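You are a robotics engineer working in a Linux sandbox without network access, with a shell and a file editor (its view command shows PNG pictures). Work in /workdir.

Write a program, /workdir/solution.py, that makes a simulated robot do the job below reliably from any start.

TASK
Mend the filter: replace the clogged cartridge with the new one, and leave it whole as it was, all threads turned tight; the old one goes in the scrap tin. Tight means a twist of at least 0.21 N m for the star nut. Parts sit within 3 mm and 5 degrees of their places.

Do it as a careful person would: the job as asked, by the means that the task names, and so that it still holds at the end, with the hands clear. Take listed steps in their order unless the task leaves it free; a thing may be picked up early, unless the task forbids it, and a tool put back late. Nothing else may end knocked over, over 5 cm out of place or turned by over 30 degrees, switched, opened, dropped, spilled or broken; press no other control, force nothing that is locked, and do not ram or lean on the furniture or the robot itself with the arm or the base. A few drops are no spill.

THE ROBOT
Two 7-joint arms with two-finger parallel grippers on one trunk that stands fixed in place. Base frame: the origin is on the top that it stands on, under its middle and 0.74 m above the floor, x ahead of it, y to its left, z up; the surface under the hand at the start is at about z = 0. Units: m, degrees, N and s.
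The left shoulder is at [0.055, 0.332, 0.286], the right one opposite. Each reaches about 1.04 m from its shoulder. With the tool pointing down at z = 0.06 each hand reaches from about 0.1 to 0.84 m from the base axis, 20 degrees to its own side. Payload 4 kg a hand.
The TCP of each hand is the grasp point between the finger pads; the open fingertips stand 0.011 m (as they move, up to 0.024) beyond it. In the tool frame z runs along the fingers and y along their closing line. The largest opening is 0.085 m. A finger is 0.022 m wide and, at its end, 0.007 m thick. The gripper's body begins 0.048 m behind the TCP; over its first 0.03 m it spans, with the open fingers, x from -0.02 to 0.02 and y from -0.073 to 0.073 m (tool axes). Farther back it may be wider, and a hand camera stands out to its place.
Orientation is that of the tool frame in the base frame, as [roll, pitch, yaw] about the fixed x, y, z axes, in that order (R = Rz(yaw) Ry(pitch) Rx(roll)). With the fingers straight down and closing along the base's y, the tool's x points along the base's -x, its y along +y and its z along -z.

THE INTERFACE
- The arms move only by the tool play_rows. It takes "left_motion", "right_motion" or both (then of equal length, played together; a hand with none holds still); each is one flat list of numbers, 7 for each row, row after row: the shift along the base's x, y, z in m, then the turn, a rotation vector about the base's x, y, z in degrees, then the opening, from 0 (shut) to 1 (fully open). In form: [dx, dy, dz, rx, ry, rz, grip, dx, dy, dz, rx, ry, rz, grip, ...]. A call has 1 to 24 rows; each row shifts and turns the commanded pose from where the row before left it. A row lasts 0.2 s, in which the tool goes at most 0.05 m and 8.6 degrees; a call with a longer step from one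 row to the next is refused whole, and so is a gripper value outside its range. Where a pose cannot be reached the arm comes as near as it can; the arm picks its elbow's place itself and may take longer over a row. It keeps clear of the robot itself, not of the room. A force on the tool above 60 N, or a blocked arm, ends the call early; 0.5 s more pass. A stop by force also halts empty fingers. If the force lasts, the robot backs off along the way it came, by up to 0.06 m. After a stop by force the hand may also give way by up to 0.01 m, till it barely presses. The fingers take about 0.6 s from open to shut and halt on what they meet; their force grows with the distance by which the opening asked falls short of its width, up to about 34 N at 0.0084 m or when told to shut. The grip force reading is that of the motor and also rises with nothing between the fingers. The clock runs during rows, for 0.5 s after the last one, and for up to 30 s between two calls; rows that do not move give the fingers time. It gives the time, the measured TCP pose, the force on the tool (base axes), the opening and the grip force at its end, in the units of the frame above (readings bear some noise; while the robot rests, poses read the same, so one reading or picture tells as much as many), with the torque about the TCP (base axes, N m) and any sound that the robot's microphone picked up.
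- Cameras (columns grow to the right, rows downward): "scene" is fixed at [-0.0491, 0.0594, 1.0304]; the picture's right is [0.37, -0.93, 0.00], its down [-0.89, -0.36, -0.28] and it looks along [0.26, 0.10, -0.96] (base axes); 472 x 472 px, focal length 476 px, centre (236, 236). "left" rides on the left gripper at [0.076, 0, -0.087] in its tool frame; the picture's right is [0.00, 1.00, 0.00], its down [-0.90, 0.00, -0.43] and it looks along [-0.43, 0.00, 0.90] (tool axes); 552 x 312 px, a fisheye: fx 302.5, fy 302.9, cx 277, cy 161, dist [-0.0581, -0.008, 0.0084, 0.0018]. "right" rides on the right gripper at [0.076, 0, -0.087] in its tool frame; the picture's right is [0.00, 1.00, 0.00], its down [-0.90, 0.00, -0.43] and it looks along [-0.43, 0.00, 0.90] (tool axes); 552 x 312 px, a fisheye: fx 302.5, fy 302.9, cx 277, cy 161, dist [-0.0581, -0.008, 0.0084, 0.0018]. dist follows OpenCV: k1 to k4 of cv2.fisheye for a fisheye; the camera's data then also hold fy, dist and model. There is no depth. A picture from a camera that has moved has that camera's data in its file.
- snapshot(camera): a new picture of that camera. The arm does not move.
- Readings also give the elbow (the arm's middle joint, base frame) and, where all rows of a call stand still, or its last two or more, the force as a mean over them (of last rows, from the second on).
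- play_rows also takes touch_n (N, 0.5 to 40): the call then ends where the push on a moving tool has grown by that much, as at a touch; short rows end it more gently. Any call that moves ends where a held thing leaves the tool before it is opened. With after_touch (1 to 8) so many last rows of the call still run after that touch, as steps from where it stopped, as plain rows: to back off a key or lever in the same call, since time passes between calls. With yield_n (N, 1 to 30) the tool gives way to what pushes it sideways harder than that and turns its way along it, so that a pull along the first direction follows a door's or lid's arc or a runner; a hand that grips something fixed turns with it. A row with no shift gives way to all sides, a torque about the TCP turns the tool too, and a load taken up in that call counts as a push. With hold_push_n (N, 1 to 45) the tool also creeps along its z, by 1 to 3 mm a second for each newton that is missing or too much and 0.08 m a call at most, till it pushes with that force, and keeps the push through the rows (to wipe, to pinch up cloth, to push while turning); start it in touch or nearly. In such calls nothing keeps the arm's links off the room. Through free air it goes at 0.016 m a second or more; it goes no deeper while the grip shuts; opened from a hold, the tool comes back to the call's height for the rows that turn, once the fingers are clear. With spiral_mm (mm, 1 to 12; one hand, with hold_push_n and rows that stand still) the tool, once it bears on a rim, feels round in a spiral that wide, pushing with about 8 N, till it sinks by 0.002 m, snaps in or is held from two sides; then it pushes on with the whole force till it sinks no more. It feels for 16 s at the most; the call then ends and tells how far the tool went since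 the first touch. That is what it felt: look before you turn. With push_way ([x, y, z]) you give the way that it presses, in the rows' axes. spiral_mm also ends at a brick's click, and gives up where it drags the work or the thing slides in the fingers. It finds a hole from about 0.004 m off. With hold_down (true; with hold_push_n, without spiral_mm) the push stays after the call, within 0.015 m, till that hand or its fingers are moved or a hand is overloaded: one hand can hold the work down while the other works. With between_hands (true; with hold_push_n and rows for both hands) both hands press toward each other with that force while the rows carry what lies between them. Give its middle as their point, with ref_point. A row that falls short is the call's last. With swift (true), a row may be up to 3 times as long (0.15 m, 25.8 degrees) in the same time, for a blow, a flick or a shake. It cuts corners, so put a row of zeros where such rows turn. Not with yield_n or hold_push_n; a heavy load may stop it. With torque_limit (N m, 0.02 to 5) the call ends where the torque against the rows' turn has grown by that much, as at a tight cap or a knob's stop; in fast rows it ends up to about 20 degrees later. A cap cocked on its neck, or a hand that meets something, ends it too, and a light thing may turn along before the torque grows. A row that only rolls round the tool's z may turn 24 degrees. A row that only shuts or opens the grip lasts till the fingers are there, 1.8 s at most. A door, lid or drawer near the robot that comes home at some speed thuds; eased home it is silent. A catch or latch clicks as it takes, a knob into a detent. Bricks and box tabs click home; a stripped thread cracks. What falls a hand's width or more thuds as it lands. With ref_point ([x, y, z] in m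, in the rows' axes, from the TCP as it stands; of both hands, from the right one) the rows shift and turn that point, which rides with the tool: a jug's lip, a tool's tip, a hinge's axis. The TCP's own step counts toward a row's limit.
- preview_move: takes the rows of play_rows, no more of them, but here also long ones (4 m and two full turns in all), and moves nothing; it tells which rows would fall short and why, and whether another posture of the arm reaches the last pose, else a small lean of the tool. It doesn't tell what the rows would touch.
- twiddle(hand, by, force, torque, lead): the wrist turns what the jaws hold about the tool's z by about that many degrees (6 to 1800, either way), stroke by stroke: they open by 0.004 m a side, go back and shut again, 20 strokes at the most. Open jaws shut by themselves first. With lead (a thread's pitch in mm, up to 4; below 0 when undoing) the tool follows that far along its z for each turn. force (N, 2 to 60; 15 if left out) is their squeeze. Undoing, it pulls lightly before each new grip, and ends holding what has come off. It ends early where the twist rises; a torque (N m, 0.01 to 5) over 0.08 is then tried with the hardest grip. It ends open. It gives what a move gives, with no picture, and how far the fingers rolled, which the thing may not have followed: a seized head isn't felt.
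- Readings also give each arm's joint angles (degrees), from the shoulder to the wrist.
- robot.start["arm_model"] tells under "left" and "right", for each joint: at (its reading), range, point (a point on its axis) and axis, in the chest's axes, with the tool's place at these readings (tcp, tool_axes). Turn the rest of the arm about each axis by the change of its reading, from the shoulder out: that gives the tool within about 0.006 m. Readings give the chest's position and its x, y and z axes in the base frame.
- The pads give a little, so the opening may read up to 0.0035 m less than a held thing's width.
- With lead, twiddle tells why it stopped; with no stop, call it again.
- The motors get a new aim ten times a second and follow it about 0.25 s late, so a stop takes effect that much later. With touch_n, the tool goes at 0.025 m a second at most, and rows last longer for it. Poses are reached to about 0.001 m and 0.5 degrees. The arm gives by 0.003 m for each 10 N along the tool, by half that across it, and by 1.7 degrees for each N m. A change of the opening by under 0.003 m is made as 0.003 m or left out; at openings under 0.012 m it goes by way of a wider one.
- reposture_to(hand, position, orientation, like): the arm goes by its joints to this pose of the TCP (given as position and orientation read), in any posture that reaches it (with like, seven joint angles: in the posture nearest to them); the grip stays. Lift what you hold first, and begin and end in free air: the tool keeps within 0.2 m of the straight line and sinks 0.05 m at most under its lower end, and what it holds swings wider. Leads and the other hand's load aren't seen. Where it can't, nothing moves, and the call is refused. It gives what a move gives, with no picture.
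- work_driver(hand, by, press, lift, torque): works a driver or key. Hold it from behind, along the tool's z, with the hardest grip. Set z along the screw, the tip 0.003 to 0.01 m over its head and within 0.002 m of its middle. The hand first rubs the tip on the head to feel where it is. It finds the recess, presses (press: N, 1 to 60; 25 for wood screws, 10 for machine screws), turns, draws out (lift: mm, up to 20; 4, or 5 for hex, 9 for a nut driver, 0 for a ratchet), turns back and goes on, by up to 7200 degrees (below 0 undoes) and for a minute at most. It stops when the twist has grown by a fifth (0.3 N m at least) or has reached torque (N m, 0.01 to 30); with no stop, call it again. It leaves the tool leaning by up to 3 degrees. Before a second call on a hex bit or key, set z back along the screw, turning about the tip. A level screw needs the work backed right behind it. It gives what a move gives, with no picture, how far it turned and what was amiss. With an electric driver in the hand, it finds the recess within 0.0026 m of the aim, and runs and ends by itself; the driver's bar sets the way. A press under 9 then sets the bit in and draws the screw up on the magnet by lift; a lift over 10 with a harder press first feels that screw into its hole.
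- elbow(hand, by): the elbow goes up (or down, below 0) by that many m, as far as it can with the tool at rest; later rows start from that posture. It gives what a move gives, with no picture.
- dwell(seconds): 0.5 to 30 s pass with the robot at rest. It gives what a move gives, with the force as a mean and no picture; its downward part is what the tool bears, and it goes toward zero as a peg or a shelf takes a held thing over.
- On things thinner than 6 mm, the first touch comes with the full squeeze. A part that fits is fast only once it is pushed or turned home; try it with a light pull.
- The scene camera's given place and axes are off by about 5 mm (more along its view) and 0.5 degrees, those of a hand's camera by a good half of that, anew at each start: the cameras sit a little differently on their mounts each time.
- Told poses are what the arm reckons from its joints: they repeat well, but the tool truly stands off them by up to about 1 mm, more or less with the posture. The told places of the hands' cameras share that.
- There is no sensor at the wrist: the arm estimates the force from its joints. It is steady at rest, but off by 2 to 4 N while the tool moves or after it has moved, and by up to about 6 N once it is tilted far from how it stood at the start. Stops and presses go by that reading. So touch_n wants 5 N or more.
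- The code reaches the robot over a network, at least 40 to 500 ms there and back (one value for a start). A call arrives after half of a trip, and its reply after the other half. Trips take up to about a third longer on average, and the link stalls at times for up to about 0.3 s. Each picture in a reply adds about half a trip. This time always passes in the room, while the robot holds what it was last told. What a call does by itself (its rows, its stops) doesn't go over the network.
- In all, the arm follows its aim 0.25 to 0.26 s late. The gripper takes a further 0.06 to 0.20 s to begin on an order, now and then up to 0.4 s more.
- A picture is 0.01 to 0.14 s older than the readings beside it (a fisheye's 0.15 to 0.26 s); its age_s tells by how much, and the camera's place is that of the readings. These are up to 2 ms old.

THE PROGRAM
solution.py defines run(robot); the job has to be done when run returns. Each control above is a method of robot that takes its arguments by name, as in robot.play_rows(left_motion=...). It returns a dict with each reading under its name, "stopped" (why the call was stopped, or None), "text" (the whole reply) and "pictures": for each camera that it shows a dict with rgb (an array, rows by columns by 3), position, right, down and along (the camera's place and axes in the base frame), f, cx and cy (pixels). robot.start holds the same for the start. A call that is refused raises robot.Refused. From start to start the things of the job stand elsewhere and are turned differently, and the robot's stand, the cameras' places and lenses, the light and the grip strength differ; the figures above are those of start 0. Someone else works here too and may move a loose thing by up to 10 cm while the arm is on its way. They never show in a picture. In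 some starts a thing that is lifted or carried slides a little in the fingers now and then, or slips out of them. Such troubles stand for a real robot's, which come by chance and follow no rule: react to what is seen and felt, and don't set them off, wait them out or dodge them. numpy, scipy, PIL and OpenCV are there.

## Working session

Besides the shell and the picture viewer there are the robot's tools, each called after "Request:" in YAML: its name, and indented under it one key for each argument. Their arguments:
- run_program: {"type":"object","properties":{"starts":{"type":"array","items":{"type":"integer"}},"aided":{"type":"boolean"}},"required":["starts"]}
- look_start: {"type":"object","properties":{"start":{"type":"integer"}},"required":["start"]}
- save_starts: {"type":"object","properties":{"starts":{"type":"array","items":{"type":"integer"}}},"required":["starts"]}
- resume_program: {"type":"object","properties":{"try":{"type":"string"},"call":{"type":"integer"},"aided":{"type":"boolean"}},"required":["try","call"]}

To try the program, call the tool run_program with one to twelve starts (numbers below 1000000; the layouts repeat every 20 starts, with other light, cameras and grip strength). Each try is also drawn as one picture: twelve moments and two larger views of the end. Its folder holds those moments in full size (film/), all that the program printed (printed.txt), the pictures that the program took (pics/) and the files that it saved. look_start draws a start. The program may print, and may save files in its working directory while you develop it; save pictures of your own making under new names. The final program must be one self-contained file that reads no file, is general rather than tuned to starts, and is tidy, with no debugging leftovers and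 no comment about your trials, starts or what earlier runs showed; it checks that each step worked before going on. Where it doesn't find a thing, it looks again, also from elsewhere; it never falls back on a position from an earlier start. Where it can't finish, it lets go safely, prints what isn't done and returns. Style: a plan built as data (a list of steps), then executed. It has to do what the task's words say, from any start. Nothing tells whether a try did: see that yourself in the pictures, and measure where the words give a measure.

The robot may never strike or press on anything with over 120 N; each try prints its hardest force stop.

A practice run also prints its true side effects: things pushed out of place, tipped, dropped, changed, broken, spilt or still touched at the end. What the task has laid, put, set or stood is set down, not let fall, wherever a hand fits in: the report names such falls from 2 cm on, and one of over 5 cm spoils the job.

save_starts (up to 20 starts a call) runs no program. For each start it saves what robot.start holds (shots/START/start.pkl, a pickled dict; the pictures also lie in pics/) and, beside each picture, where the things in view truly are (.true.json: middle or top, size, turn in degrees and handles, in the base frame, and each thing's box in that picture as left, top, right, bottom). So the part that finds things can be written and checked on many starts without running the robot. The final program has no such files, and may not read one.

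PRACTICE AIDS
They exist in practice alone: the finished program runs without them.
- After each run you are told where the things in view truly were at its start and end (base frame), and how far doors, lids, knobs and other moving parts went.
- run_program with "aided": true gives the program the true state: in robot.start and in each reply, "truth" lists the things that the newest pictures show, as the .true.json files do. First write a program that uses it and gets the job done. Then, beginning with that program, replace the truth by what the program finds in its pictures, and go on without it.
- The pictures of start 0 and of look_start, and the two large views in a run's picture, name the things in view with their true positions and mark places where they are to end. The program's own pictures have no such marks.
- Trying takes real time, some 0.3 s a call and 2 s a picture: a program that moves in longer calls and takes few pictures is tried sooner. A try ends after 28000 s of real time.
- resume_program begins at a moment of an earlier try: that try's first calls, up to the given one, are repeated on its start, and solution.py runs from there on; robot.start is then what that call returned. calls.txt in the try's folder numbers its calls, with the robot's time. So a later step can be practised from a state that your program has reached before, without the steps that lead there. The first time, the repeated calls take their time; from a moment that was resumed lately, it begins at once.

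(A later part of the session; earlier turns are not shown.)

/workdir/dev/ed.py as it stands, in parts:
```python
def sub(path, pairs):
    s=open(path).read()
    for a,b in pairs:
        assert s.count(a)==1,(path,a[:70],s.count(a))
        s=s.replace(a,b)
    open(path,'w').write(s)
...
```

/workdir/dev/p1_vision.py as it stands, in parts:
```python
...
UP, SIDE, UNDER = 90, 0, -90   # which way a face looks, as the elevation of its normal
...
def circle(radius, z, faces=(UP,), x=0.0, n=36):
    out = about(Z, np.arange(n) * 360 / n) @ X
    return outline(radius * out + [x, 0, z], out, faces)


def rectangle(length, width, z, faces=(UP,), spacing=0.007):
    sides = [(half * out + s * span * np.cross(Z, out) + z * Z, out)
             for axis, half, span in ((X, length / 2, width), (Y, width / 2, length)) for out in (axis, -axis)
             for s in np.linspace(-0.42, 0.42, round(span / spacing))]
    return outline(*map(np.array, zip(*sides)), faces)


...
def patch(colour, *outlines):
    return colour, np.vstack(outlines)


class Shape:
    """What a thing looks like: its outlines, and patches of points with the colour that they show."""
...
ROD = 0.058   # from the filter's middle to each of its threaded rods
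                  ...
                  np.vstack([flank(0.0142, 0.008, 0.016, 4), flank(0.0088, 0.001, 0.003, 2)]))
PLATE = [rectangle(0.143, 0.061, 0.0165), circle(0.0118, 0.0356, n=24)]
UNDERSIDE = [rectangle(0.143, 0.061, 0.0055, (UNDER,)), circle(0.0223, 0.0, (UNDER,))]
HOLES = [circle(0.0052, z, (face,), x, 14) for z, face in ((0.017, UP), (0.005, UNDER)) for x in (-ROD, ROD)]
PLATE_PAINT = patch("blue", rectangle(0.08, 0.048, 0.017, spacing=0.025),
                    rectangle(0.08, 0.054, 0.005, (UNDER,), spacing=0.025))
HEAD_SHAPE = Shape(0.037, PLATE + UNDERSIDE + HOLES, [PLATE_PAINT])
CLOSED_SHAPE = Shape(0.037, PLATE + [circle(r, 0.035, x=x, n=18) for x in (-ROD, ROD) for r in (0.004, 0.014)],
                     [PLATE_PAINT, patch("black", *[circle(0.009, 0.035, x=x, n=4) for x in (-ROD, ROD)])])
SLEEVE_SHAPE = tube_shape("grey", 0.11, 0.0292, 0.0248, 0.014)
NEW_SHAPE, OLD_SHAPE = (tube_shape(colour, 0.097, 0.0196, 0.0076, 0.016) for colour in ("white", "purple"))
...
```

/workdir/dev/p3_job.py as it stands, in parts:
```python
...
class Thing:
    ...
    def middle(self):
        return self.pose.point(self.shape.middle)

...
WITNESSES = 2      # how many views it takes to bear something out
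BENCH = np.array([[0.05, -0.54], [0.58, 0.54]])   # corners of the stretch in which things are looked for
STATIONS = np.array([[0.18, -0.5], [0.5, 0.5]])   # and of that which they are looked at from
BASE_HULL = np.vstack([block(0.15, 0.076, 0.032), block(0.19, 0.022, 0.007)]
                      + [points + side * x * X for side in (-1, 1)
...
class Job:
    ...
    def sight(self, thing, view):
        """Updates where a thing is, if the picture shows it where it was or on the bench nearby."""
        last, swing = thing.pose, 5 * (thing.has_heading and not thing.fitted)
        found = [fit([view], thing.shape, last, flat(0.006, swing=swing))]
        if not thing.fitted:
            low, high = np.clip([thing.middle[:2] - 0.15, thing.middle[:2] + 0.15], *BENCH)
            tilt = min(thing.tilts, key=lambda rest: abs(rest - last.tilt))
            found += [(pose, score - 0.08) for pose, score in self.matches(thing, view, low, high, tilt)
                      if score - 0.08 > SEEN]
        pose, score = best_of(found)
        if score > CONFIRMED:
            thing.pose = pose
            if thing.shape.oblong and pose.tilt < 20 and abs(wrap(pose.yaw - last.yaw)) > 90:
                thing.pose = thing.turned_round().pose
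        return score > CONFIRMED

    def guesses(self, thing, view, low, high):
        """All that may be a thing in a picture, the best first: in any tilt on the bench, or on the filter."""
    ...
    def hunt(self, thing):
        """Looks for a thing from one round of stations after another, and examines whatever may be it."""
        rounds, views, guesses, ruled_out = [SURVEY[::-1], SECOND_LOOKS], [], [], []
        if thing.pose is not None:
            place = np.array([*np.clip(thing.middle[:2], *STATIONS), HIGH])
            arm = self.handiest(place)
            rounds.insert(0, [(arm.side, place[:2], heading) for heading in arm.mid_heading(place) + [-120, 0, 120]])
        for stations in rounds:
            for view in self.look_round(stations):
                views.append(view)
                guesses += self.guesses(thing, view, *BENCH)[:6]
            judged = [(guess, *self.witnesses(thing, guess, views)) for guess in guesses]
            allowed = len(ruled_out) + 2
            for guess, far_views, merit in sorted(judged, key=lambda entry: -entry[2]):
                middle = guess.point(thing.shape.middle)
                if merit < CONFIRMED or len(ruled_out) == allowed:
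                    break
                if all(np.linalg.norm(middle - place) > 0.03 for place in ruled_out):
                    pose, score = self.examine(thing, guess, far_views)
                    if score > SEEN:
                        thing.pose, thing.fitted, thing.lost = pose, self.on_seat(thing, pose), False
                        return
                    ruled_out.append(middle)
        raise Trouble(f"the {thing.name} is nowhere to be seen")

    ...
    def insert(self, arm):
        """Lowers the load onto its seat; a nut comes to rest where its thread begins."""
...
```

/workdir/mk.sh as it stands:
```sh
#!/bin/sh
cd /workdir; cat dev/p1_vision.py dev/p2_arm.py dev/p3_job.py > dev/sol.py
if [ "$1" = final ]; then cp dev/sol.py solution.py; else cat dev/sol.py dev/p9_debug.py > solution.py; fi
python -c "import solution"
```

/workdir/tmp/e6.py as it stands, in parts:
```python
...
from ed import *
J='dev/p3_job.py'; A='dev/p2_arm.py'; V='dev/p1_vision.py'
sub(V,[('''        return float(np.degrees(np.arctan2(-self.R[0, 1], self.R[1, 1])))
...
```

```bash
cd /workdir; sed -n 381,740p dev/p3_job.py
```

```text
        asides, heights, openings = np.vstack([ROLL_OVER[tilt] for tilt in ROLL_OVER if tilt < part.pose.tilt + 22]).T
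        places = part.middle * [1, 1, 0] + np.outer(asides - asides[0], way) + np.outer(heights, Z)
        landing = Pose.upright(places[-1] - 0.035 * way, 0.0, heading).point(part.hull)
        room = min(self.room(arm, obstacles, places, heading, 0, hand_balls(STROKE)).min(),
                   obstacles.query(landing)[0].min())
        return list(zip(places, openings)) if room > 0.004 and part.pose.R[:, 2] @ way < 0.3 else []

    def choose_grasp(self, part, goals):
        """The arm, heading and lean with the most room; for a fallen part, one from which it can be stood up."""
        obstacles, options = self.obstacles(part, part.floor), []
        fallen = part.pose.tilt > 20 and not part.overturned
        headings = part.pose.yaw + np.array([0, 180]) if part.has_heading else HEADINGS
        leans = (0, -15, *STEEP) if fallen else (0, -15)
        if part.fitted:
            headings, leans = self.filter.yaw + np.array([0, 180]), leans if part is self.old else (0,)
        guises = [part, part.turned_round()] if fallen and part.two_ended else [part]
        for arm, guise, heading, lean in itertools.product(self.arms.values(), guises, headings, leans):
            place = guise.grasp_place(heading, lean)
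            room = arm.reach(place, heading, lean) if part.fitted else self.room(
                arm, obstacles, place, heading, lean, hand_balls(part.opening))
            if room > 0.004:
                grasp = arm.side, round(heading / 30) % 12, lean
                upright = upright_lean(tool_axes(heading, lean).T @ guise.pose.R)
                bother = (0.0005 * rest_tilts(upright)[0] + 0.04 * (not self.can_bring(arm, part, goals, upright))
                          + 0.012 * bool(lean) + 0.004 * (arm.side == "left") + 2e-5 * abs(arm.wound(heading, place))
                          + 0.025 * self.tried.count(grasp))
                if part.overturned and not lean and self.rolling_path(arm, part, heading):
                    bother -= 0.1
                options.append((min(room, 0.035) - bother, grasp, heading, guise.pose))
        if not options:
            raise Trouble(f"there is no room for a hand at the {part.name}")
        _, grasp, heading, part.pose = max(options, key=lambda option: option[0])
        self.tried.append(grasp)
        return self.use(grasp[0]), heading, grasp[2]

    def choose_release(self, arm, spots, cost):
        """The least tilt, and the spot and heading with the most room for the load, the hand and the next grasp."""
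        part, hand = arm.load, hand_balls(arm.load.opening)
        obstacles, load = self.obstacles(part), arm.held.point(part.shape.edges[::3, :3])
        balls = np.vstack([hand, np.column_stack([load, np.zeros(len(load))])])
        cost = cost + sum(np.linalg.norm(spots - bad, axis=1) < 0.03 for bad in self.bad_spots)
        for tilt in rest_tilts(upright_lean(arm.held.R)):
            lean, options = arm.lean_for(tilt), []
            for heading in HEADINGS:
                places = spots - arm.sole(tool_axes(heading, lean))
                room = np.min([self.room(arm, obstacles, places, heading, lean, balls)]
                              + [self.room(arm, obstacles, places, heading, later, hand)
                                 for later in STEEP if tilt], 0)
                merit = room - cost - 2e-5 * abs(arm.wound(heading, places))
                best = np.argmax(merit)
                options.append((merit[best], room[best], best, heading))
            _, room, best, heading = max(options)
            if room > 0.006:
                return spots[best], heading, tilt
        raise Trouble(f"there is no room to set the {part.name} down")

    # ------------------------------------------------------------ taking

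    def approach(self, part, goals):
        """Brings an open hand just above the part, following it if it has been moved."""
        for _ in range(6):
            if part.lost:
                self.hunt(part)
            arm, heading, lean = self.choose_grasp(part, goals)
            planned = part.grasp_place(heading, lean)
            arm.travel(planned[:2], heading)
            for z, tip in ((OVER, 0), (planned[2] + 0.05, lean)):
                arm.go(arm.jaws(part.opening) + arm.line(arm.aim.p, lean=tip))
                arm.move(np.array([*part.grasp_place(heading, lean)[:2], z]))
                if z == OVER or not part.sticks_out:
                    part.lost = not self.sight(part, arm.look())
                if part.lost:
                    break
                if np.linalg.norm(part.grasp_place(heading, lean) - planned) > 0.012:
                    self.tried.pop()
                    break
            else:
                heading = arm.heading + wrap(part.pose.yaw - heading, 180) * part.has_heading
                place = part.grasp_place(heading, lean)
                arm.move(place + 0.035 * Z, heading)
                arm.centre(place[:2])
                return arm, place
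        raise Trouble(f"the {part.name} could not be approached")

    @staticmethod
    def between_fingers(arm, part):
        """The part's pose as the picture shows it between the open fingers."""
        pose, score = fit([arm.look()], part.shape, part.pose, flat(0.006))
        if score < CONFIRMED:
            part.lost = True
            raise Trouble(f"the {part.name} is not between the fingers")
        return pose

    @staticmethod
    def roll_over(arm, part, path):
        """Goes along the path until it ends or the hand meets something; the part is then looked for anew."""
        part.lost = True
        for place, opening in path:
            if arm.play(arm.line(place, step=0.005) + arm.jaws(opening), touch_n=25):
                raise Trouble(f"the fingers met something at the {part.name}")

    def pick(self, arm, part, place):
        """Grasps a part as it lies and lifts it clear."""
        if arm.lower(place[2], 10) > place[2] + 0.003:
            raise Trouble(f"the fingers met something at the {part.name}")
        pose = part.pose if part.sticks_out else self.between_fingers(arm, part)
        if part.fitted and part.thread:
            self.unscrew(arm, part)
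            pose = Pose(arm.tool.p - part.hold * Z, pose.R)
        else:
            arm.go(arm.jaws(0))
        if abs(arm.width - part.width) > 0.004:
            part.lost = True
            raise Trouble(f"the fingers did not close on the {part.name}")
        arm.load, arm.held, part.fitted, self.tried = part, arm.tool.inverse() @ pose, False, []
        arm.held.p[1] -= arm.held.point(part.shape.middle)[1]
        arm.go(arm.rise(0.02, 0.007) + arm.line([*arm.aim.xy, max(arm.cruise, arm.aim.p[2])], step=0.03))
        arm.check_hold()

    def take(self, part, goals):
        """Gets a part upright in a hand that reaches one of the goals; a fallen one is stood up by quarter turns."""
        for _ in range(6):
            arm, place = self.approach(part, goals)
            if part.overturned and (path := self.rolling_path(arm, part, arm.heading)):
                self.roll_over(arm, part, path)
                continue
            self.pick(arm, part, place)
            lean = upright_lean(arm.held.R)
            if abs(lean) < 24 and self.can_bring(arm, part, goals, lean):
                return arm
            self.set_down(arm)
        raise Trouble(f"no hand got a useful hold of the {part.name}")

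    # ------------------------------------------------------------ putting

    def spots_in_tin(self):
        spots = self.tin.pose.point(np.mgrid[-0.04:0.041:0.01, -0.02:0.021:0.01, 0:1].reshape(3, -1).T)
        spots[:, 2] = TIN_FLOOR
        return spots, 0.05 * np.linalg.norm(spots - self.tin.pose.p, axis=1)

    def spots_on_bench(self):
        """Spots and what each costs: near the filter is good, near a shoulder is not."""
        spots = np.mgrid[0.22:0.5:0.025, -0.42:0.42:0.025, 0:1].reshape(3, -1).T
        spots = spots[np.linalg.norm(spots - self.tin.pose.p, axis=1) > 0.1]
        shoulder = np.min([np.linalg.norm(spots[:, :2] - arm.shoulder[:2], axis=1) for arm in self.arms.values()], 0)
        return spots, 0.05 * np.linalg.norm(spots - self.filter.p, axis=1) + 0.2 * np.maximum(0.34 - shoulder, 0)

    def set_down(self, arm, into_tin=False):
        """Sets the load down, as upright as can be, on a free spot of the bench or in the tin."""
        part = arm.load
        others = [self.tin] if into_tin else [t for t in self.things if not t.fitted and t is not part]
        for _ in range(5):
            spots, cost = self.spots_in_tin() if into_tin else self.spots_on_bench()
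            spot, heading, tilt = self.choose_release(arm, spots, cost)
            arm.travel(spot[:2], heading)
            view, before = arm.check_hold(), [thing.pose.xy for thing in others]
            seen = [self.sight(thing, view) for thing in others]
            if into_tin and not seen[0]:
                self.hunt(self.tin)
            elif all(np.linalg.norm(thing.pose.xy - xy) < 0.012 for thing, xy in zip(others, before)):
                arm.hover(spot, spot[2] + 0.02, tilt)
                if arm.land(spot[2] - 0.005) < 0.013:
                    break
                self.bad_spots.append(spot)
        else:
            raise Trouble(f"the {part.name} could not be set down")
        arm.let_go()
        part.pose = Pose.upright(part.middle, spot[2], part.pose.yaw)
        arm.go(arm.rise(0.04, 0.015))
        arm.lift()
        if tilt or not self.sight(part, arm.look()):
            self.hunt(part)

    def insert(self, arm):
        """Lowers the load onto its seat; a nut comes to rest where its thread begins."""
        part = arm.load
        rest = self.seat_of(part, part.thread)
        heading = self.filter.yaw + 180 * (arm.side == "right")
        if part.shape.oblong:
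            heading = arm.heading + rest.yaw - (arm.tool @ arm.held).yaw
        for _ in range(3):
            arm.travel(rest.xy, heading)
            arm.check_hold()
            arm.hover(rest.p, part.entry + 0.012)
            arm.centre(rest.xy, arm.held.p)
            for _ in range(3):
                gap = arm.land(rest.p[2])
                if gap < -0.004:
                    part.lost = True
                    raise Trouble(f"the {part.name} sinks past its seat")
                if gap < 0.003:
                    arm.let_go()
                    part.fitted, part.pose = True, rest
                    self.between_fingers(arm, part)
                    return
                arm.feel_in()
        raise Trouble(f"the {part.name} does not go onto its seat")

    # ------------------------------------------------------------ threads

    @staticmethod
    def wind_back(arm, nut, sweep):
        """Opens the jaws round a nut and turns the wrist back to where a stroke of that sweep begins."""
        first = arm.mid_heading(nut.pose.p) - sweep / 2 - 8 * arm.sign
        arm.go(arm.jaws(CLEAR) + arm.roll(first - arm.heading) + arm.line(nut.pose.p + nut.hold * Z))

    def unscrew(self, arm, nut):
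        """Turns a nut stroke by stroke under a light pull, until it follows the hand."""
        for _ in range(16):
            self.wind_back(arm, nut, SWEEP)
            low = arm.tool.p[2]
            arm.go(arm.jaws(0) + arm.rise(0.0025) + arm.roll(SWEEP) + arm.rise(0.0045))
            if arm.tool.p[2] > low + 0.0048:
                return
            nut.pose = self.seat_of(nut, min(nut.pose.p[2] - nut.seat + ADVANCE, nut.thread))
            arm.go(arm.rise(ADVANCE - 0.007))
        raise Trouble(f"the {nut.name} does not come off")

    def run_down(self, arm, nut):
        """Turns a nut most of the way down its thread under a light push."""
        arm.go(arm.line(arm.aim.p + 0.003 * Z, lean=0))
        while nut.pose.p[2] - ADVANCE > nut.seat:
            self.wind_back(arm, nut, -SWEEP)
            if arm.play(arm.jaws(0) + arm.rise(-0.002) + arm.roll(-SWEEP), torque_limit=0.45):
                break
            nut.pose = Pose(nut.pose.p - ADVANCE * Z, nut.pose.R)
        arm.go(arm.jaws(CLEAR))

    def twiddle_home(self, arm):
        """Turns what stands between the jaws; tells whether it came to take the torque."""
        for _ in range(4):
            stopped = arm.call(self.robot.twiddle, hand=arm.side, by=720, force=20, torque=SNUG, lead=PITCH * 1000)
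            arm.resync()
            if stopped and "torque asked" in arm.reply["stopped"]:
                return True
        return False

    def pull_up(self, arm, nut):
        """A stroke with the full grip: the pads slip at about 0.5 N m, which is tight and spares the thread."""
        arm.go(arm.line(nut.pose.p + nut.hold * Z, lean=0))
        self.wind_back(arm, nut, -SWEEP)
        arm.go(arm.jaws(0) + arm.roll(-SWEEP))
        if abs(arm.width - nut.width) > 0.004:
            raise Trouble(f"the fingers lost the {nut.name}")

    def tighten(self, nut, firmly):
        """Turns a nut snug, or tight, and sees that it sits on the head; one that jams or spins is fitted anew."""
        arm, nut.pose = self.use("right"), self.seat_of(nut, 0.001)
        place = nut.pose.p + nut.hold * Z
        arm.travel(place[:2], arm.mid_heading(place) + 20)
        arm.go(arm.jaws(CLEAR))
        arm.move(place + 0.03 * Z)
        arm.centre(place[:2])
        arm.lower(place[2], 10)
        snug = self.twiddle_home(arm)
        if snug and firmly:
            self.pull_up(arm, nut)
        arm.go(arm.jaws(nut.opening))
        views = [arm.look()]
        arm.go(arm.roll(180 * np.sign(arm.mid_heading(place) - arm.heading)))
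        views.append(arm.look())
        nut.pose, score = fit(views, nut.shape, self.seat_of(nut, 0.003), flat(0.003) + [("shift", Z, 0.008, 0.001)])
        arm.go(arm.rise(0.04))
        nut.lost = score < CONFIRMED
        if not snug or nut.lost or nut.pose.p[2] > nut.seat + 0.0035:
            self.fit_part(nut)
            raise Trouble(f"the {nut.name} did not come tight on the head")

    # ------------------------------------------------------------ steps

    def set_aside(self, part):
        if part.lost:
            self.hunt(part)
        if part.fitted or part.floor > 0.01 or np.linalg.norm(part.middle[:2] - self.filter.xy) < 0.15:
            self.set_down(self.take(part, self.seat_of(part).p[None]))

    def in_tin(self, part):
        return (abs(self.tin.pose.inverse().point(part.middle)) < [0.07, 0.055, 0.06]).all()

    def scrap(self, part):
        if part.lost:
            self.hunt(part)
        if not self.in_tin(part):
            self.set_down(self.take(part, self.spots_in_tin()[0]), into_tin=True)
        if not self.in_tin(part):
            raise Trouble(f"the {part.name} is not in the tin")

    def fit_part(self, part):
        arm = self.take(part, self.seat_of(part).p[None])
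        self.insert(arm)
        if part.thread:
            self.run_down(arm, part)
        arm.go(arm.rise(0.04, 0.015))

    def free_hands(self):
        """After trouble: sets down what a hand still holds, opens it and lifts it clear."""
        for arm in self.arms.values():
            if arm.load:
                self.set_down(arm)
            if arm.aim.p[2] < OVER - 0.005:
                arm.go(arm.jaws(max(arm.width + 0.012, CLEAR)) + arm.rise(0.03, 0.015))
                arm.lift()
            if arm.width < STROKE - 0.005:
                arm.go(arm.jaws(STROKE))

    def clear_hands(self):
        for arm in self.arms.values():
            arm.stow()

    def give_up(self):
        """Lets go safely: a load that found no spot is lowered onto whatever is under it."""
        with contextlib.suppress(Trouble):
            self.free_hands()
        for arm in self.arms.values():
            with contextlib.suppress(Trouble):
                if arm.load:
                    arm.land(0.0)
                    arm.let_go()
                arm.stow()

    def plan(self):
        stack = [*self.nuts, self.head, self.sleeve]
        return [
            ("find the filter", self.find_filter),
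            ("true the left camera", self.calibrate, "left"),
            ("true the right camera", self.calibrate, "right"),
            ("find the tin and the new cartridge", self.find_loose_things),
            *[(f"take the {part.name} off", self.set_aside, part) for part in stack],
            ("put the clogged cartridge in the scrap tin", self.scrap, self.old),
            *[(f"fit the {part.name}", self.fit_part, part) for part in [self.new, *stack[::-1]]],
            *[(f"turn the {nut.name} snug", self.tighten, nut, False) for nut in self.nuts],
            *[(f"turn the {nut.name} tight", self.tighten, nut, True) for nut in self.nuts],
            ("take the hands clear", self.clear_hands),
        ]


def run(robot):
    job = Job(robot)
    steps = job.plan()
    for index, (title, action, *arguments) in enumerate(steps):
        for attempt in range(6):
            try:
                if attempt:
                    job.free_hands()
                action(*arguments)
                break
            except Trouble as trouble:
                print(f"{title}: {trouble}")
        else:
            job.give_up()
            print("Not done:", "; ".join(dict.fromkeys(step[0] for step in steps[index:])))
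            return
    print("The filter is mended.")
```

```bash
cd /workdir; cat dev/p9_debug.py; echo ------; cat tmp/st126.py; echo ------; cat dev/t8.py; echo -----; cat dev/t4.py; echo ----; cat tmp/e9.py; echo; cat dev/sl.py; cat dev/lg.sh dev/lh.sh; ls runs | tail -30
```

```text
# ---- development wrapper
import pickle as _pk, traceback as _tb, builtins as _bi, time as _tm
_run=run; _LOG=[]; _F=None; _S={'q':1,'t':0,'truth':[],'n':0,'job':None}
def _w(*a): print(*a,file=_F); _F.flush()
def _r(v,k=1000,d=1): return np.round(np.array(v,float)*k,d).tolist()
class _Robot:
    def __init__(s,r):
        s._r=r; s.start=r.start; s.Refused=r.Refused
        for n in ('play_rows','snapshot','twiddle','dwell','preview_move','reposture_to','elbow'): setattr(s,n,s._mk(n))
    def _mk(s,n):
        def f(**k):
            r=getattr(s._r,n)(**k); _S['n']+=1
            if 'time_s' in r: _S['t']=r['time_s']
            if 'left_elbow' in r:
                _S['ey']=max(_S.get('ey',0),r['left_elbow'][1]); _S['ez']=min(_S.get('ez',1),r['left_elbow'][2],r['right_elbow'][2]); _S['q1']=max(_S.get('q1',0),abs(r['right_joint angles'][0]),abs(r['left_joint angles'][0]))
            for x in r:
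                if 'sound' in x and r[x]: _w('   SOUND #%d'%_S['n'],r[x])
            if n=='snapshot':
                h=k['camera']; _S['truth']=r.get('truth',[]); j=_S['job']; a=j.arms[h]
                pic=dict(r['pictures'][h]); pic['png']=cv2.imencode('.png',pic.pop('rgb'))[1]
                _LOG.append(dict(tag=[x.name for x in _tb.extract_stack() if x.name not in('g','f','look','look_from','look_round')][-2:],hand=h,pic=pic,truth=_S['truth'],p=a.tool.p,R=a.tool.R,w=a.width,mount=a.mount,t=_S['t'],load=a.load and a.load.name,held=a.held and (a.held.p.copy(),a.held.R.copy()),n=_S['n']))
            elif n=='play_rows':
                h='left' if 'left_motion' in k else 'right'; _S['last']=(h,_r(r[h+'_position'],d=0),r[h+'_contact_force'],_r(r[h+'_joint angles'],1,0),(r['stopped'] or '')[:60],r['text'][:160].split('time_s')[0]); o={x:y for x,y in k.items() if 'motion' not in x}
                if (o and list(o)!=['torque_limit'] and not _S.get('q')) or (r['stopped'] and (not o or not _S.get('q'))) or _S.get('v'): _w('   #%d %.0fs'%(_S['n'],_S['t']),h[0],o,_r(r[h+'_position']),'F',r[h+'_contact_force'],'Tz',r[h+'_ft_torque'][2],'w',r[h+'_width'],(r['stopped'] or '')[:110], r['text'][:200].split('\n')[0] if 'spiral_mm' in o else '')
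            elif 'hand' in k: _w('   #%d %.0fs'%(_S['n'],_S['t']),n,r.get('stopped'),r.get('fingers rolled'),r.get('strokes'),_r(r[k['hand']+'_position']),_r(r[k['hand']+'_joint angles'],1,0))
            return r
        return f
_NAMES={'head':'filter head','sleeve':'clear sleeve'}
def _err(thing,pose):
    n=_NAMES.get(thing.name,'star nut' if 'nut' in thing.name else thing.name)
    T=[t for t in _S['truth'] if t['name']==n]
    if pose is None: return ''
    if not T: return 'tilt ?/%.0f'%pose.tilt
    c=pose.point(thing.shape.middle); t=min(T,key=lambda t:np.linalg.norm(c-t['centre']))
    return 'err %s tilt %s/%.0f'%(_r(c-t['centre'],d=0),t['tilt'],pose.tilt)+(' yaw %.1f'%wrap(pose.yaw-t['yaw'],180) if thing.shape.oblong else '')
_fit=fit
def fit(*a,**k):
    r=_fit(*a,**k); _S.setdefault('sc',[]).append(round(r[1],2)); return r
def _wrap(name,after=None,C=Job):
    f=getattr(C,name); st=isinstance(C.__dict__[name],staticmethod)
    def g(self,*a,**k):
        if not after: _w('%s %s #%d %.0fs'%(name,[getattr(x,'name',getattr(x,'side',x)) for x in a[:1] if not isinstance(x,np.ndarray)],_S['n'],_S['t']))
        _S['sc']=[]
        r=f(*a,**k) if st else f(self,*a,**k)
        if after: after(self,r,*a)
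        return r
    setattr(C,name,g)
for _n in ('find_filter','calibrate','find_loose_things','hunt','take','roll_over','set_down','insert','unscrew','run_down','tighten','free_hands','give_up'): _wrap(_n)
_wrap('sight',lambda j,r,t,*a:_w('  sight[%d]'%(len(_LOG)-1),t.name[:9],int(r),_S['sc'][:1],max(_S['sc']),t.pose and _r(t.middle,d=0),_err(t,t.pose)))
_wrap('between_fingers',lambda j,r,a,t:_w('  between[%d]'%(len(_LOG)-1),_S['sc'],_err(t,r)))
_wrap('check_hold',lambda a,r:_w('  hold[%d]'%(len(_LOG)-1),_S['sc'],_r(a.held.p,d=0),'lean %.0f'%upright_lean(a.held.R),_err(a.load,a.tool@a.held),_r(a.joints,1,0)),Arm)
_wrap('choose_grasp',lambda j,r,*a:_w('  grasp',r[0].side,round(r[1]),r[2]))
_wrap('choose_release',lambda j,r,*a:_w('  release',_r(r[0],d=0),r[1:]))
_wrap('land',lambda a,r,*x:_w('  land',_r(r),_r(a.joints,1,0)),Arm)
_wrap('calibrate',lambda j,r,s:_w('  mount',_r(j.arms[s].mount),_r(j.filter.p),round(j.filter.yaw,2),_err(j.head,j.head.pose)))
_wrap('examine',lambda j,r,t,g,v:_w('  examine[%d]'%(len(_LOG)-1),_r(g.point(t.shape.middle),d=0),'%.2f'%r[1],_r(r[0].point(t.shape.middle),d=0),_err(t,r[0])))
_wrap('tighten',lambda j,r,t:_w('  nut',_S['sc'],_r(t.pose.p),_err(t,t.pose)))
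_wrap('find_loose_things',lambda j,r:_w('  loose',_r(j.tin.pose.p,d=0),_r(j.new.pose.p,d=0)))
_init=Job.__init__
def _i(self,r): _init(self,r); _S['job']=self
Job.__init__=_i
_ti=Trouble.__init__
def _t(self,*a): _ti(self,*a); _w('TROUBLE #%d %.0fs'%(_S['n'],_S['t']),*a); _w('     last:',_S.get('last'))
Trouble.__init__=_t
def run(robot):
    global _F
    _F=open('log.txt','w'); t0=_tm.process_time()
    try: _run(_Robot(robot))
    except Exception: _w(_tb.format_exc()); print(_tb.format_exc()[-500:])
    finally:
        _w('END',_S['n'],'calls',_S['t'],'s; cpu',round(_tm.process_time()-t0),'elbow y,z',_S.get('ey'),_S.get('ez'),'q1',_S.get('q1')); _pk.dump(_LOG,open('log.pkl','wb')); _F.close()
------

STATE='eJzt3dmO3LYSANBfMfzsDMSdyq8M/HCB6yxAbgIkDvIQ5N+veuOUWAuLWju2DSJpq1sSycMqUhr1+O/3P/z8y+dPv7///t3r6/Di4mBSzsmnISQXPrz7bngZhum1sTEYN0Y3mBzjh3fT5o8fpl2u70fr0hDNtOeQkkv+uts4/clD8KPzPsXoyj7UW8xhyh7D9fWHd2ba8HHa9P5/v/356+ep0n+//+XTD5cXt5oYn6Zdw5BscnG8n3QYUszBWZvdaH2O5r7ZuzC1dBydmz7r7httDjYOdozT+8mO5r7VT7s74+2QfMj+XmE7hNFOO0frg7XehkvNfv/5x5/eKmTTkF28nMmFlGO6V8jllL210ec8OuPCrUcHZ65nH7NL0w5jjvcTmelDPk7dH4LzIY72AeOmPpy4Bu9jttE8wKwLJqeQfLbBXGr28Z+pZn/99tt/r85T/VeWqbPs9b9cMaCUTzYPGx8lgDL12dhTLDjX7QhxXhJfMrOx2qscp1Tydi4376KqEwwqVadZsZQ+bPTkJWLWC3uRt1R2QK2sjoBfR8SyTDheZXApaFWRj0kOB1jVMB9TC3ibwlbDexfWhNNK7dvG4YEMtwu7e9BhsPOaArB4JFze0mDiwgV2mqeGwmuRMFlIYc5ZmQSB8FbIZexWlQ2PjVWido/OwMge7Fvl6tQpY/sjvyuA8yN1w0QDe4MMWoHXI+rKtsPrItw3JlrCAbSskq+GZvkYiexBrcK8LMjVGxYcuhVveMzJ8cErCzfRFtrOhPdArgr8gJtPwoFH9o8wrsqJwuR8Xq3e8gO5mZ9ht5Pd5RfbEsJCEMqkvcIVcrU6wSWiCTmdhMwt12B+Lv/1V8Ohn7er/xXC1Qwg4HARqxeGW8rICo8wEE6Ep+Le2XhX4TRP0bftZXFJZmk/541LhbkOv5damEMmzyyEKC7VTFWQb22t1itkO6rdTwljmTc/PnPbCC8fhDsCpX/0vA3VtjB3jMhAkR+T9y3XE/4Rw6ULudFM3qk4kbdUIIMRWl4ERpjs5KgQ5qKkX1hAxkqagQBB8O4exDCHTB629OjxwtV2SD0CXo/u89j5gC3tSvOWcoN6O2ESWTibsnA3B0vWzfM+w+et7iEtu2WxeUmgJgnwBrDeMmA5C5WqF5GKg32EuUyyQLIpzCFHdPZqr9NtM6hzovoez0eYsboBruzkLYTxUmBlrFYzmB45zt99KmG4uiqe3BwH+wG2ggyIbZAbwo6Z5lcKc9ccAd0uqiIZH/B05FuJKD9XYYGbj2elk4Rdv3BEDhrhkutKeIygMxJ15CcJ4zTvdbI3uMusJ4jhgnyM8C0eCm+FzO1yIi8cgBwR13Y4Rp5A+IBEXdodQf+VQnbVM0SvLNOsc3oi4TDXUwrDYaoRhqE7zm0TeOtc4QyqVJq2gHfs5M07ChdkPJk0YxjmtK5SdowU71nIeD2MifCIFo7WFK5yWQdyn7AHlyxVIdvHrYcWUOf5/HyucDVxkDhJV8PMC3Mpb2dhz5+5om6ueHvDmPzr8cJVY7l5OOnqhlNAcy7rEkY/PWzyenGAVh2fReHF8UyaH8+bkSrkVR5wwUSmF778gHK5cBI7eEHH61XxLqfwZip047r69ArLyO4uLD/qTApD5F27UAZfPJq2qhuePw/oAaWwfxMmH+VsCuunmp0aeo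CqRngrW2WrlcK+8N2FhTDGP4peNuHs0eLTkden5fXCGNlDwbuwgHyicLPdBwuf2NIuYchn3oS5XC0Lb5KdNIW8sfCFaW8iDAPY1sI4jMkHhjZcOm7YDaf7nCgcyfx8Y50JY+Qmb3yCDj69AgcLk5doNO8XIvw8BX7B6HhhV+VnWrj5/V5O+KtFFr792dsnSmFuKiYCmBaGTwVqJuEvbDJcqQpLOEqYWGC1hUneZxZW9npvWXN814m8WLjo1AHMChsmhvFjHs+zpt1JeGXx+wuHubBdJSxMwqcjn47ZzAIbCieK12NeKUtb8Y60wPtN+ADhjPLzscIHI9/OeLokV/RTca9wFcBEimavlkqByMIk/Ax3uU6X5IpyKu7izUwAW4zcIVwxJoaXdN4qjwndc7rkygauFHZaYVw7J6Zo+QHQgry3cDrb8HTh6oz9wlyKFnhhGv/KhePWwgldBuuEuQo6PkVzyGW99U3Y6qbiXl640sLCdq0weUL8bnk89CsXdvsIRyZFM8LyEAxMAJcS0OK97BX2F37ylZayjfoZGN7QIgP4DXmJcHPZjp33Fh7PBjxMGGdM4aRAWPgUXks3efGPl78JbyUcUQzL51UIVykXnw3DQmEnppGvRDjqHllcEMChGUBvv/WQLPieFilMPsIXvmVpUPI+wu0U2RCu0i+ZMQJlK3/3cI9yuuH6UbwgRQtXSwrh6icP+Hul6XEeiBznX5ouZVfeJ19L61uxIEU3wlgSxj9YwtdJRTjMQxdX8GsTXtyQ3hTdCGNWGAcwdyWcUU6GqscIj2d7rlFVIgsBLIUxK8z9ZFhGPjJun0R484YsSNFSGNPCjuEVhMnypQrv3ZZlwnQY08I4Py8QPpL3AOEj29I7CUvIhLAQwM8s/IWV3klYLSzzkvelvwkfgKwXrpFrYSE/94bx6T0kdNgz1xNXWDkJ00uumbAmgP+NwourusfvKllQ815hzwpreJ9TOMzPWJ19cVUzutQ/HnyZsCeE5Qdnn1Y4XX8KOvClfA0L1ry3j+FIOZK3tHG1sJ73CYUF3mYpTz+UW64y9Skt1V8qEcjEv10q8yqFN2xfSVPw+CVn+nXC+lGAn4So7tLuitwbwG/ItXCTV3nBtJUtedJ0rLByFJSFTNihH/IqYX1+7hVe01DuEc7qN/K4s22bpXk/rNk/1Yq6Sxj8G+J6Xk2iHinwZaELhRMKYHs2oCa8hadpNbmvvLtOWM/bKxx7nIWvyeBfqbW3sLxK1x/E8t9ATKhL8TVZnnfmIuEuXo1wBaURxntVy4tThFciwyeVSWSyycKDFHmJcFd+loU5Ipm3ykLY1j8e/ypPkkRwQfBvEXZMV+D2BjBpks/VdAr38uLTpnntMG9zhhF4A3jADx7fP27A7ie8Hrn6xpAHvdcUhu1N897uCONVwompmlK4Gfwkb1kUlod0u/q712fBXoIwvLWS+KFN/kLhCKanjjBeKCxXShZW5vbqEU44akvq7hU+OIBJYY/WFEph3LcHCgu1gMLk7M010c+/OwGFy2vLhxkn3yWmF+Y+Rn6vEz6XSoaxUliFLAnLxxaqg3kzvzhs8lYBXAljh7LRzt+yj42HxbABB6kes6gePtYLdyO/CQfQtWSzHHX45vmr2xQLeLm6W1HYztdhdv7L4pShiH9L0WLhCrmsJnqzNO7kxqrrfj2svPdn5ofXjLD8aAfm5X4oJkQvFsZhaR/j8TY6Su860OXKlLuJMBnGlumu7ZHv3z3U19q2qgDPnHhhch2OeTUxLFS1JGr3GMVKK2y7RnighP18kdwrrF11XYS7aj10LgUiJcxdZimjVyNcwsagnpYpqjGyBtmgo5W5AyMvEFYhLxH2i3iTmteDLRyvE4UNwlkmTCLLn6+GWDXccCnJa70wjdwtfKv1sgAWcpEHoXsrluf1oIe4ruXWVQsyLR4v+jwPT0oKewZZKdxGXijsOoXlqYbkFQJYEG46LLj6Kcj4+M2Oql4LyB514DbIfcKlplyi5laGwjyDeV0rgEnh9QsjWRhP7BrhKpJJYQe6IiwSxkNjkTBsUFeWxtvD3LM3gLHwTrYcslWcgkwfpDAMY79UmEXWChuFMBeoQubxaHVlFQHs5gEAr4r24CVHEF6lC901zEeHpeqPkXuFaeQO4fLagp6G4Ycl5bSDj+B0AexA9+Avze6UrrsOywlrEvXGyCphg2qKf6tSwDPAXLjJ63UB7Oe8rmW7CTJ5NGFC7hXGYRyWCtfIbWG8JiR/txIZeBxvQKMDujWFq/NqeHcKY9xFWwlza9le4agSrlqj5O0KYCsGcNVuLNzk3QTZoHMphfFC7TjkhjDumy5h0pabfjUpuhodbn5nY1fhkpA1dz8WC2Pkxc4K4WrOqWY/ZQxztnj6JXnd4w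PkSZX5ee9cjT1x7y0OY7cSmRWuKs7B6nmdyAuP41CLycGlXGDtJ+yYw5Kqi8PYrUOmVlpw5MmZWSNMro0qTKwKLyNI4ebl0a7I+KRYWIj5pjBMZ1WPrROuEgvc7oAzDiecV8trg8QMOIKdN7qcvbz28+60qHqcMDclblKUA8cwL/BeeIsDvPCAdp4B5WF4efEmjHm5Ctp5LJWO92DOxDIWHMc+zm+o88LWeGQr9zcXRcJft0JeI0xWDEZV9bEy0zmxkkCYhCXra+dLnAEIwEkDjzx4WEu1FcdelQXkzsZdyHXersLyifAQFk5heeQSRuERBKJwkxdGkQHnhEm1ytvkvmRDLfMZC04hBHCFLITxHsiQuncokcLV7iVL4l51wNmjasyFBV4yi5agulWwWv24eXPLEOD63oIX8C0H5hl5rFeH1SBvKFz91aJ3BXw8cnHnwCWMAx+rFqNlPVo71zGMYbk5xILhZUF9Ma9MZKnPlLTfJYxT9N7IGEfIJjhX4tmHDLLS1dCwWqRaEPCzgfNxIn7/+aeff/3xj/ffv3t9fR1eXBw/vPtueDHjlOSHl+sgeDUvw/UvZcv1tak3PLZeDvvDf37549P9f9djDC/ex+uhrfdbH9qF65GdTW9Hti/WDtM5Bz/aMDjjPn1nLhWAx76+Zj7YOP3n3/8sZ4+DSTknn4aQ7lUZhum1sTEYN0Y3mBxvh3TXX7zwev1EtC4N0Uz7Dim55K87jtOfPAQ/Ou9TjA5UBL/FHIar+qXOVcf1VD0/V9WnSpo0HcOZMXt7G1vOJRNGnweXss3ZuM1Hmo85uSEmb/0w5PGygxnN1IU5xakT82DTpXXuxcdxGlRjmCLJReOnQVX6b2p1zCGP1tlopqOlW/cl47wd4jhVe9oeYPfN37p9vj4K03vzPxa16+M//wdeXBJB'
------


# resumed from a saved state: recover the head, then drop it again and again
import json,zlib,base64
def _restore(j):
    s=json.loads(zlib.decompress(base64.b64decode(STATE))); j.filter=Pose(*map(np.array,s['filter'])); j.wood=np.array(s['wood'])
    for k,m in s['mount'].items(): j.arms[k].mount=np.array(m)
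    for t,(p,R,f,l) in zip(j.things,s['things']): t.pose=Pose(np.array(p),np.array(R)); t.fitted=f; t.lost=l
def _true(j,a):
    a.look(); return [(_r(t['centre'],d=0),t['tilt'],t['yaw']) for t in _S['truth'] if t['name']=='filter head']
def _attempt(j,f):
    for k in range(4):
        try: j.free_hands(); return f()
        except Trouble: pass
def _run(robot):
    j=Job(robot); _restore(j); rng=np.random.default_rng(SEED); goals=j.seat_of(j.head).p[None]
    for k in range(N):
        a=_attempt(j,lambda:j.take(j.head,goals))
        if a is None: _w('FAILED'); return
        _w('RECOVERED',k)
        if k==N-1: break
        try:
            xy=(rng.uniform(0.25,0.33),rng.choice([-0.42,-0.45]) if a.side=='right' else 0.35); a.travel(xy,a.mid_heading(xy)+rng.uniform(-30,30),0.31)
            a.move(np.array([*xy,rng.uniform(0.12,0.16)]),lean=-50); a.aim=a.tool
            ax=a.aim.R[:,1]; a.play([[0,0,0,*(-8*ax),a.grip]]*int(rng.integers(6,9))+a.still(1)); a.resync()
            _w('DROP'); a.play(a.jaws(STROKE)+a.still(3))
        except Trouble: pass
        a.resync(); a.lift(0.31); _w('LANDED',_true(j,a))
-----


# recovery test: the whole job, with the jaws opened on purpose during chosen carries
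_travel=Arm.travel; _T={'n':0}
def _tr(self,xy,heading,z=None):
    if self.load and abs(upright_lean(self.held.R))<20:
        key=(self.load.name,'on' if np.linalg.norm(np.asarray(xy)-_S['job'].seat_of(self.load).xy)<0.01 else 'off')
        if key in _T['drop']:
            _T['drop'].remove(key); self.lift(); d=np.append(xy-self.aim.xy,0); k=_T['rng'].uniform(0.55,0.9) if key[1]=='off' else _T['rng'].uniform(0.0,0.4)
            rows=self.line(self.aim.p+k*d,step=0.022); self.grip=1.0; rows+=self.line(self.aim.p+0.03*unit(d),step=0.022)
            _w('DROP',key); self.play(rows+self.still(2))
    _travel(self,xy,heading,z)
Arm.travel=_tr
_run0=run
def run(robot):
    seed=int(abs(robot.start['right_position'][0])*1e4+abs(robot.start['left_position'][1])*1e5); _T['rng']=np.random.default_rng(seed)
    _T['drop']=list(DROPS); _run0(robot)
----
import sys; sys.path.insert(0,'/workdir/dev')
from dv import *
import sol
def mk(v):
    if v==0: return HEAD_SHAPE
    top=rectangle(0.143,0.061,0.0165,(UP,SIDE)); bot=rectangle(0.143,0.061,0.0055,(UNDER,SIDE))
    if v in(2,4):
        long=abs(bot[:,1])>0.03; bot[~long,9:]=bot[~long,6:9]
    paint=[rectangle(0.08,0.048,0.017,spacing=0.025),rectangle(0.08,0.054,0.005,(UNDER,),spacing=0.025),rectangle(0.143,0.061,0.011,(SIDE,),spacing=0.03)]
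    return Shape(0.037,[top,bot,PLATE[1],UNDERSIDE[1]]+HOLES,[patch('blue',*paint[:3 if v<3 else 2])])
S=[mk(v) for v in range(5)]
def run(name,want):
    out=[]
    for n in name:
        for l in load(n):
            for t in tr(l,'filter head'):
                c=np.array(t['centre']); v=View(l['pic'],l['mount'])
                if t['tilt']!=want or not l['mount'].any() or not v.inside(v.project(c)) or np.linalg.norm(c[:2]-l['p'][:2])>0.12: continue
                if want==0 and (c[2]>0.1 and l['load']!='head' and l['tag'][-1] not in('approach','between_fingers') or l['load'] and l['load']!='head' or 'nut' in str(l['tag'])): continue
                if want in(136,90) and l['p'][2]<0.1: continue
                row=[]
                for s in S:
                    r=best_of([fit([v],s,Pose(c-R@s.middle,R),flat(0.004,0.002,2)) for R in [about(Z,t['yaw']+k)@about(X,want) for k in((0,180) if want%180 else(0,))]])
                    row.append((r[1],1000*np.linalg.norm(r[0].point(s.middle)[:2]-c[:2])))
                out.append(row)
                if len(out)>60: break
    o=np.array(out); print(want,len(o),'score',o[...,0].mean(0),'p10',np.percentile(o[...,0],10,0),'err',o[...,1].mean(0))
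run(['031_start126'],136); run(['031_start126'],180); run(['025_start73','025_start75','025_start77'],0)

import sys,pickle,numpy as np,cv2
sys.path.insert(0,'/workdir/dev')
from dv import *
L=load(sys.argv[1]); cols=int(sys.argv[2]); sc=float(sys.argv[3]); idx=[int(x) for x in sys.argv[4:]]
sheet([cv2.resize(L[i]['pic']['rgb'],None,fx=sc,fy=sc,interpolation=cv2.INTER_AREA if sc<1 else cv2.INTER_CUBIC) for i in idx],cols,labels=[f"{i} {L[i]['tag']} {L[i]['t']:.0f}s" for i in idx])
#!/bin/sh
sed 's/stopped in row/stop/; s/(\(right\|left\) hand): the force on the tool changed.*//; s/\.0\b//g; s/, /,/g' /workdir/runs/$1/log.txt | cut -c1-${2:-165}
#!/bin/sh
# short log: RUN FROM TO [width]
/workdir/dev/lg.sh $1 ${4:-150} | sed 's/np.float64//; s/clogged c/old/; s/ \[[-0-9,]*\]$//' | awk -v a="$2" -v b="$3" '$0~a{f=1} b!=""&&f&&$0~b{exit} f' | awk '/^set_down/{sd=1} /^  land|^[a-z]/&&!/^set_down/{sd=0} !(sd&&/sight/)'
026_start88
026_start92
026_start94
027_start100
027_start102
027_start106
027_start107
027_start109
027_start110
027_start112
027_start114
028_start1
028_start2
028_start3
029_start1
029_start3
029_start4
029_start5
030_start120
030_start121
030_start122
030_start123
030_start124
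030_start125
030_start126
030_start127
030_start128
030_start129
031_start126
032_start126
```

```bash
cd /workdir; cat dev/ed.py; python - <<'E'
import sys; sys.path.insert(0,'dev')
from ed import *
sub('dev/p1_vision.py',[
('''PLATE = [rectangle(0.143, 0.061, 0.0165), circle(0.0118, 0.0356, n=24)]
UNDERSIDE = [rectangle(0.143, 0.061, 0.0055, (UNDER,)), circle(0.0223, 0.0, (UNDER,))]
HOLES = [circle(0.0052, z, (face,), x, 14) for z, face in ((0.017, UP), (0.005, UNDER)) for x in (-ROD, ROD)]
PLATE_PAINT = patch("blue", rectangle(0.08, 0.048, 0.017, spacing=0.025),
                    rectangle(0.08, 0.054, 0.005, (UNDER,), spacing=0.025))
HEAD_SHAPE = Shape(0.037, PLATE + UNDERSIDE + HOLES, [PLATE_PAINT])
CLOSED_SHAPE = Shape(0.037, PLATE + [circle(r, 0.035, x=x, n=18) for x in (-ROD, ROD) for r in (0.004, 0.014)],
                     [PLATE_PAINT, patch("black", *[circle(0.009, 0.035, x=x, n=4) for x in (-ROD, ROD)])])
''','''BOSS = circle(0.0118, 0.0356, n=24)
TOP_PAINT = rectangle(0.08, 0.048, 0.017, spacing=0.025)
HEAD_SHAPE = Shape(0.037, [rectangle(0.143, 0.061, 0.0165, (UP, SIDE)), rectangle(0.143, 0.061, 0.0055, (UNDER, SIDE)),
                           BOSS, circle(0.0223, 0.0, (UNDER,))]
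                   + [circle(0.0052, z, (face,), x, 14) for z, face in ((0.017, UP), (0.005, UNDER))
                      for x in (-ROD, ROD)],
                   [patch("blue", TOP_PAINT, rectangle(0.08, 0.054, 0.005, (UNDER,), spacing=0.025),
                          rectangle(0.143, 0.061, 0.011, (SIDE,), spacing=0.03))])
CLOSED_SHAPE = Shape(0.037, [rectangle(0.143, 0.061, 0.0165), BOSS]
                     + [circle(r, 0.035, x=x, n=18) for x in (-ROD, ROD) for r in (0.004, 0.014)],
                     [patch("blue", TOP_PAINT),
                      patch("black", *[circle(0.009, 0.035, x=x, n=4) for x in (-ROD, ROD)])])
''')])
sub('dev/p3_job.py',[
('''BENCH = np.array([[0.05, -0.54], [0.58, 0.54]])   # corners of the stretch in which things are looked for
STATIONS = np.array([[0.18, -0.5], [0.5, 0.5]])   # and of that which they are looked at from
''','''BENCH = np.array([[0.05, -0.54], [0.58, 0.54]])    # corners of the stretch in which things stand,
STRAYS = np.array([[0.05, -0.62], [0.66, 0.62]])   # of that in which lost ones are looked for,
STATIONS = np.array([[0.18, -0.5], [0.5, 0.5]])    # and of that which they are looked at from
'''),
('low, high = np.clip([thing.middle[:2] - 0.15, thing.middle[:2] + 0.15], *BENCH)','low, high = np.clip([thing.middle[:2] - 0.15, thing.middle[:2] + 0.15], *STRAYS)'),
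('guesses += self.guesses(thing, view, *BENCH)[:6]','guesses += self.guesses(thing, view, *STRAYS)[:6]'),
])
E
grep -n "BENCH\|STRAYS" dev/p3_job.py; diff <(sed -n 1,400p dev/v4_p1_vision.py) dev/p1_vision.py
```

```text
def sub(path, pairs):
    s=open(path).read()
    for a,b in pairs:
        assert s.count(a)==1,(path,a[:70],s.count(a))
        s=s.replace(a,b)
    open(path,'w').write(s)
def between(path,first,last,new):
    s=open(path).read(); a=s.index(first); b=s.index(last,a); open(path,'w').write(s[:a]+new+s[b:])
108:BENCH = np.array([[0.05, -0.54], [0.58, 0.54]])    # corners of the stretch in which things stand,
109:STRAYS = np.array([[0.05, -0.62], [0.66, 0.62]])   # of that in which lost ones are looked for,
189:            found += search(view, CLOSED_SHAPE, self.head.rests(0, self.head.seat), *BENCH)
218:            pose, score = best_of([match for _, view in self.views for match in self.matches(thing, view, *BENCH)])
255:            low, high = np.clip([thing.middle[:2] - 0.15, thing.middle[:2] + 0.15], *STRAYS)
326:                guesses += self.guesses(thing, view, *STRAYS)[:6]
48c48,50
<         return float(np.degrees(np.arctan2(-self.R[0, 1], self.R[1, 1])))
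---
>         x, y, _ = self.R.T
>         ahead = np.cross(y, Z) if abs(y[2]) < 0.9 else x
>         return float(np.degrees(np.arctan2(ahead[1], ahead[0])))
125,129c127,138
< PLATE = [rectangle(0.143, 0.061, 0.0165), circle(0.0118, 0.0356, n=24)]
< PLATE_PAINT = patch("blue", rectangle(0.08, 0.048, 0.017, spacing=0.025))
< HEAD_SHAPE = Shape(0.037, PLATE + [circle(0.0052, 0.017, x=x, n=14) for x in (-ROD, ROD)], [PLATE_PAINT])
< CLOSED_SHAPE = Shape(0.037, PLATE + [circle(r, 0.035, x=x, n=18) for x in (-ROD, ROD) for r in (0.004, 0.014)],
<                      [PLATE_PAINT, patch("black", *[circle(0.009, 0.035, x=x, n=4) for x in (-ROD, ROD)])])
---
> BOSS = circle(0.0118, 0.0356, n=24)
> TOP_PAINT = rectangle(0.08, 0.048, 0.017, spacing=0.025)
> HEAD_SHAPE = Shape(0.037, [rectangle(0.143, 0.061, 0.0165, (UP, SIDE)), rectangle(0.143, 0.061, 0.0055, (UNDER, SIDE)),
>                            BOSS, circle(0.0223, 0.0, (UNDER,))]
>                    + [circle(0.0052, z, (face,), x, 14) for z, face in ((0.017, UP), (0.005, UNDER))
>                       for x in (-ROD, ROD)],
>                    [patch("blue", TOP_PAINT, rectangle(0.08, 0.054, 0.005, (UNDER,), spacing=0.025),
>                           rectangle(0.143, 0.061, 0.011, (SIDE,), spacing=0.03))])
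> CLOSED_SHAPE = Shape(0.037, [rectangle(0.143, 0.061, 0.0165), BOSS]
>                      + [circle(r, 0.035, x=x, n=18) for x in (-ROD, ROD) for r in (0.004, 0.014)],
>                      [patch("blue", TOP_PAINT),
>                       patch("black", *[circle(0.009, 0.035, x=x, n=4) for x in (-ROD, ROD)])])
```

```bash
cd /workdir; ./mk.sh; (cat dev/sol.py dev/p9_debug.py tmp/st126.py; echo "SEED=1; N=1"; cat dev/t8.py) > solution.py; python -c "import solution"
```

```text
(no output)
```

Request:
resume_program:
  try: "030_start126"
  call: 204
  aided: true

```text
start 126: the program ran to its end; ended at 881 s after 145 calls; force stops 0; side effects: loggia flask is still touched; picture: runs/033_start126/film.png
truly, at the start (base frame, m): new cartridge middle [0.357, -0.335, 0.049], turned 169.0 degrees; clear sleeve middle [0.36, 0.0, 0.087], turned -90.0 degrees; filter head middle [0.36, 0.0, 0.155], turned -90.0 degrees; star nut middle [0.36, 0.058, 0.163], turned -90.0 degrees; star nut middle [0.36, -0.058, 0.163], turned -90.0 degrees; clogged cartridge middle [0.36, 0.0, 0.087], turned -90.0 degrees; flt scrap top [0.344, 0.192, 0.004], turned -77.0 degrees; scrap tin middle [0.344, 0.192, 0.02], turned -77.0 degrees
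truly, at the end (base frame, m): new cartridge middle [0.357, -0.335, 0.049], turned 169.0 degrees; clear sleeve middle [0.36, 0.0, 0.087], turned -90.0 degrees; filter head middle [0.524, -0.52, 0.019], turned -115.0 degrees; star nut middle [0.446, -0.244, 0.009], turned -56.0 degrees; star nut middle [0.369, -0.195, 0.009], turned -29.0 degrees; clogged cartridge middle [0.36, 0.0, 0.087], turned -90.0 degrees; flt scrap top [0.344, 0.192, 0.004], turned -77.0 degrees; straw wine flask middle [0.661, -0.565, 0.158], turned 118.0 degrees; basket middle [0.62, -0.78, 0.036], turned 90.0 degrees; stave middle [0.266, -0.86, 0.061], turned -90.0 degrees
```

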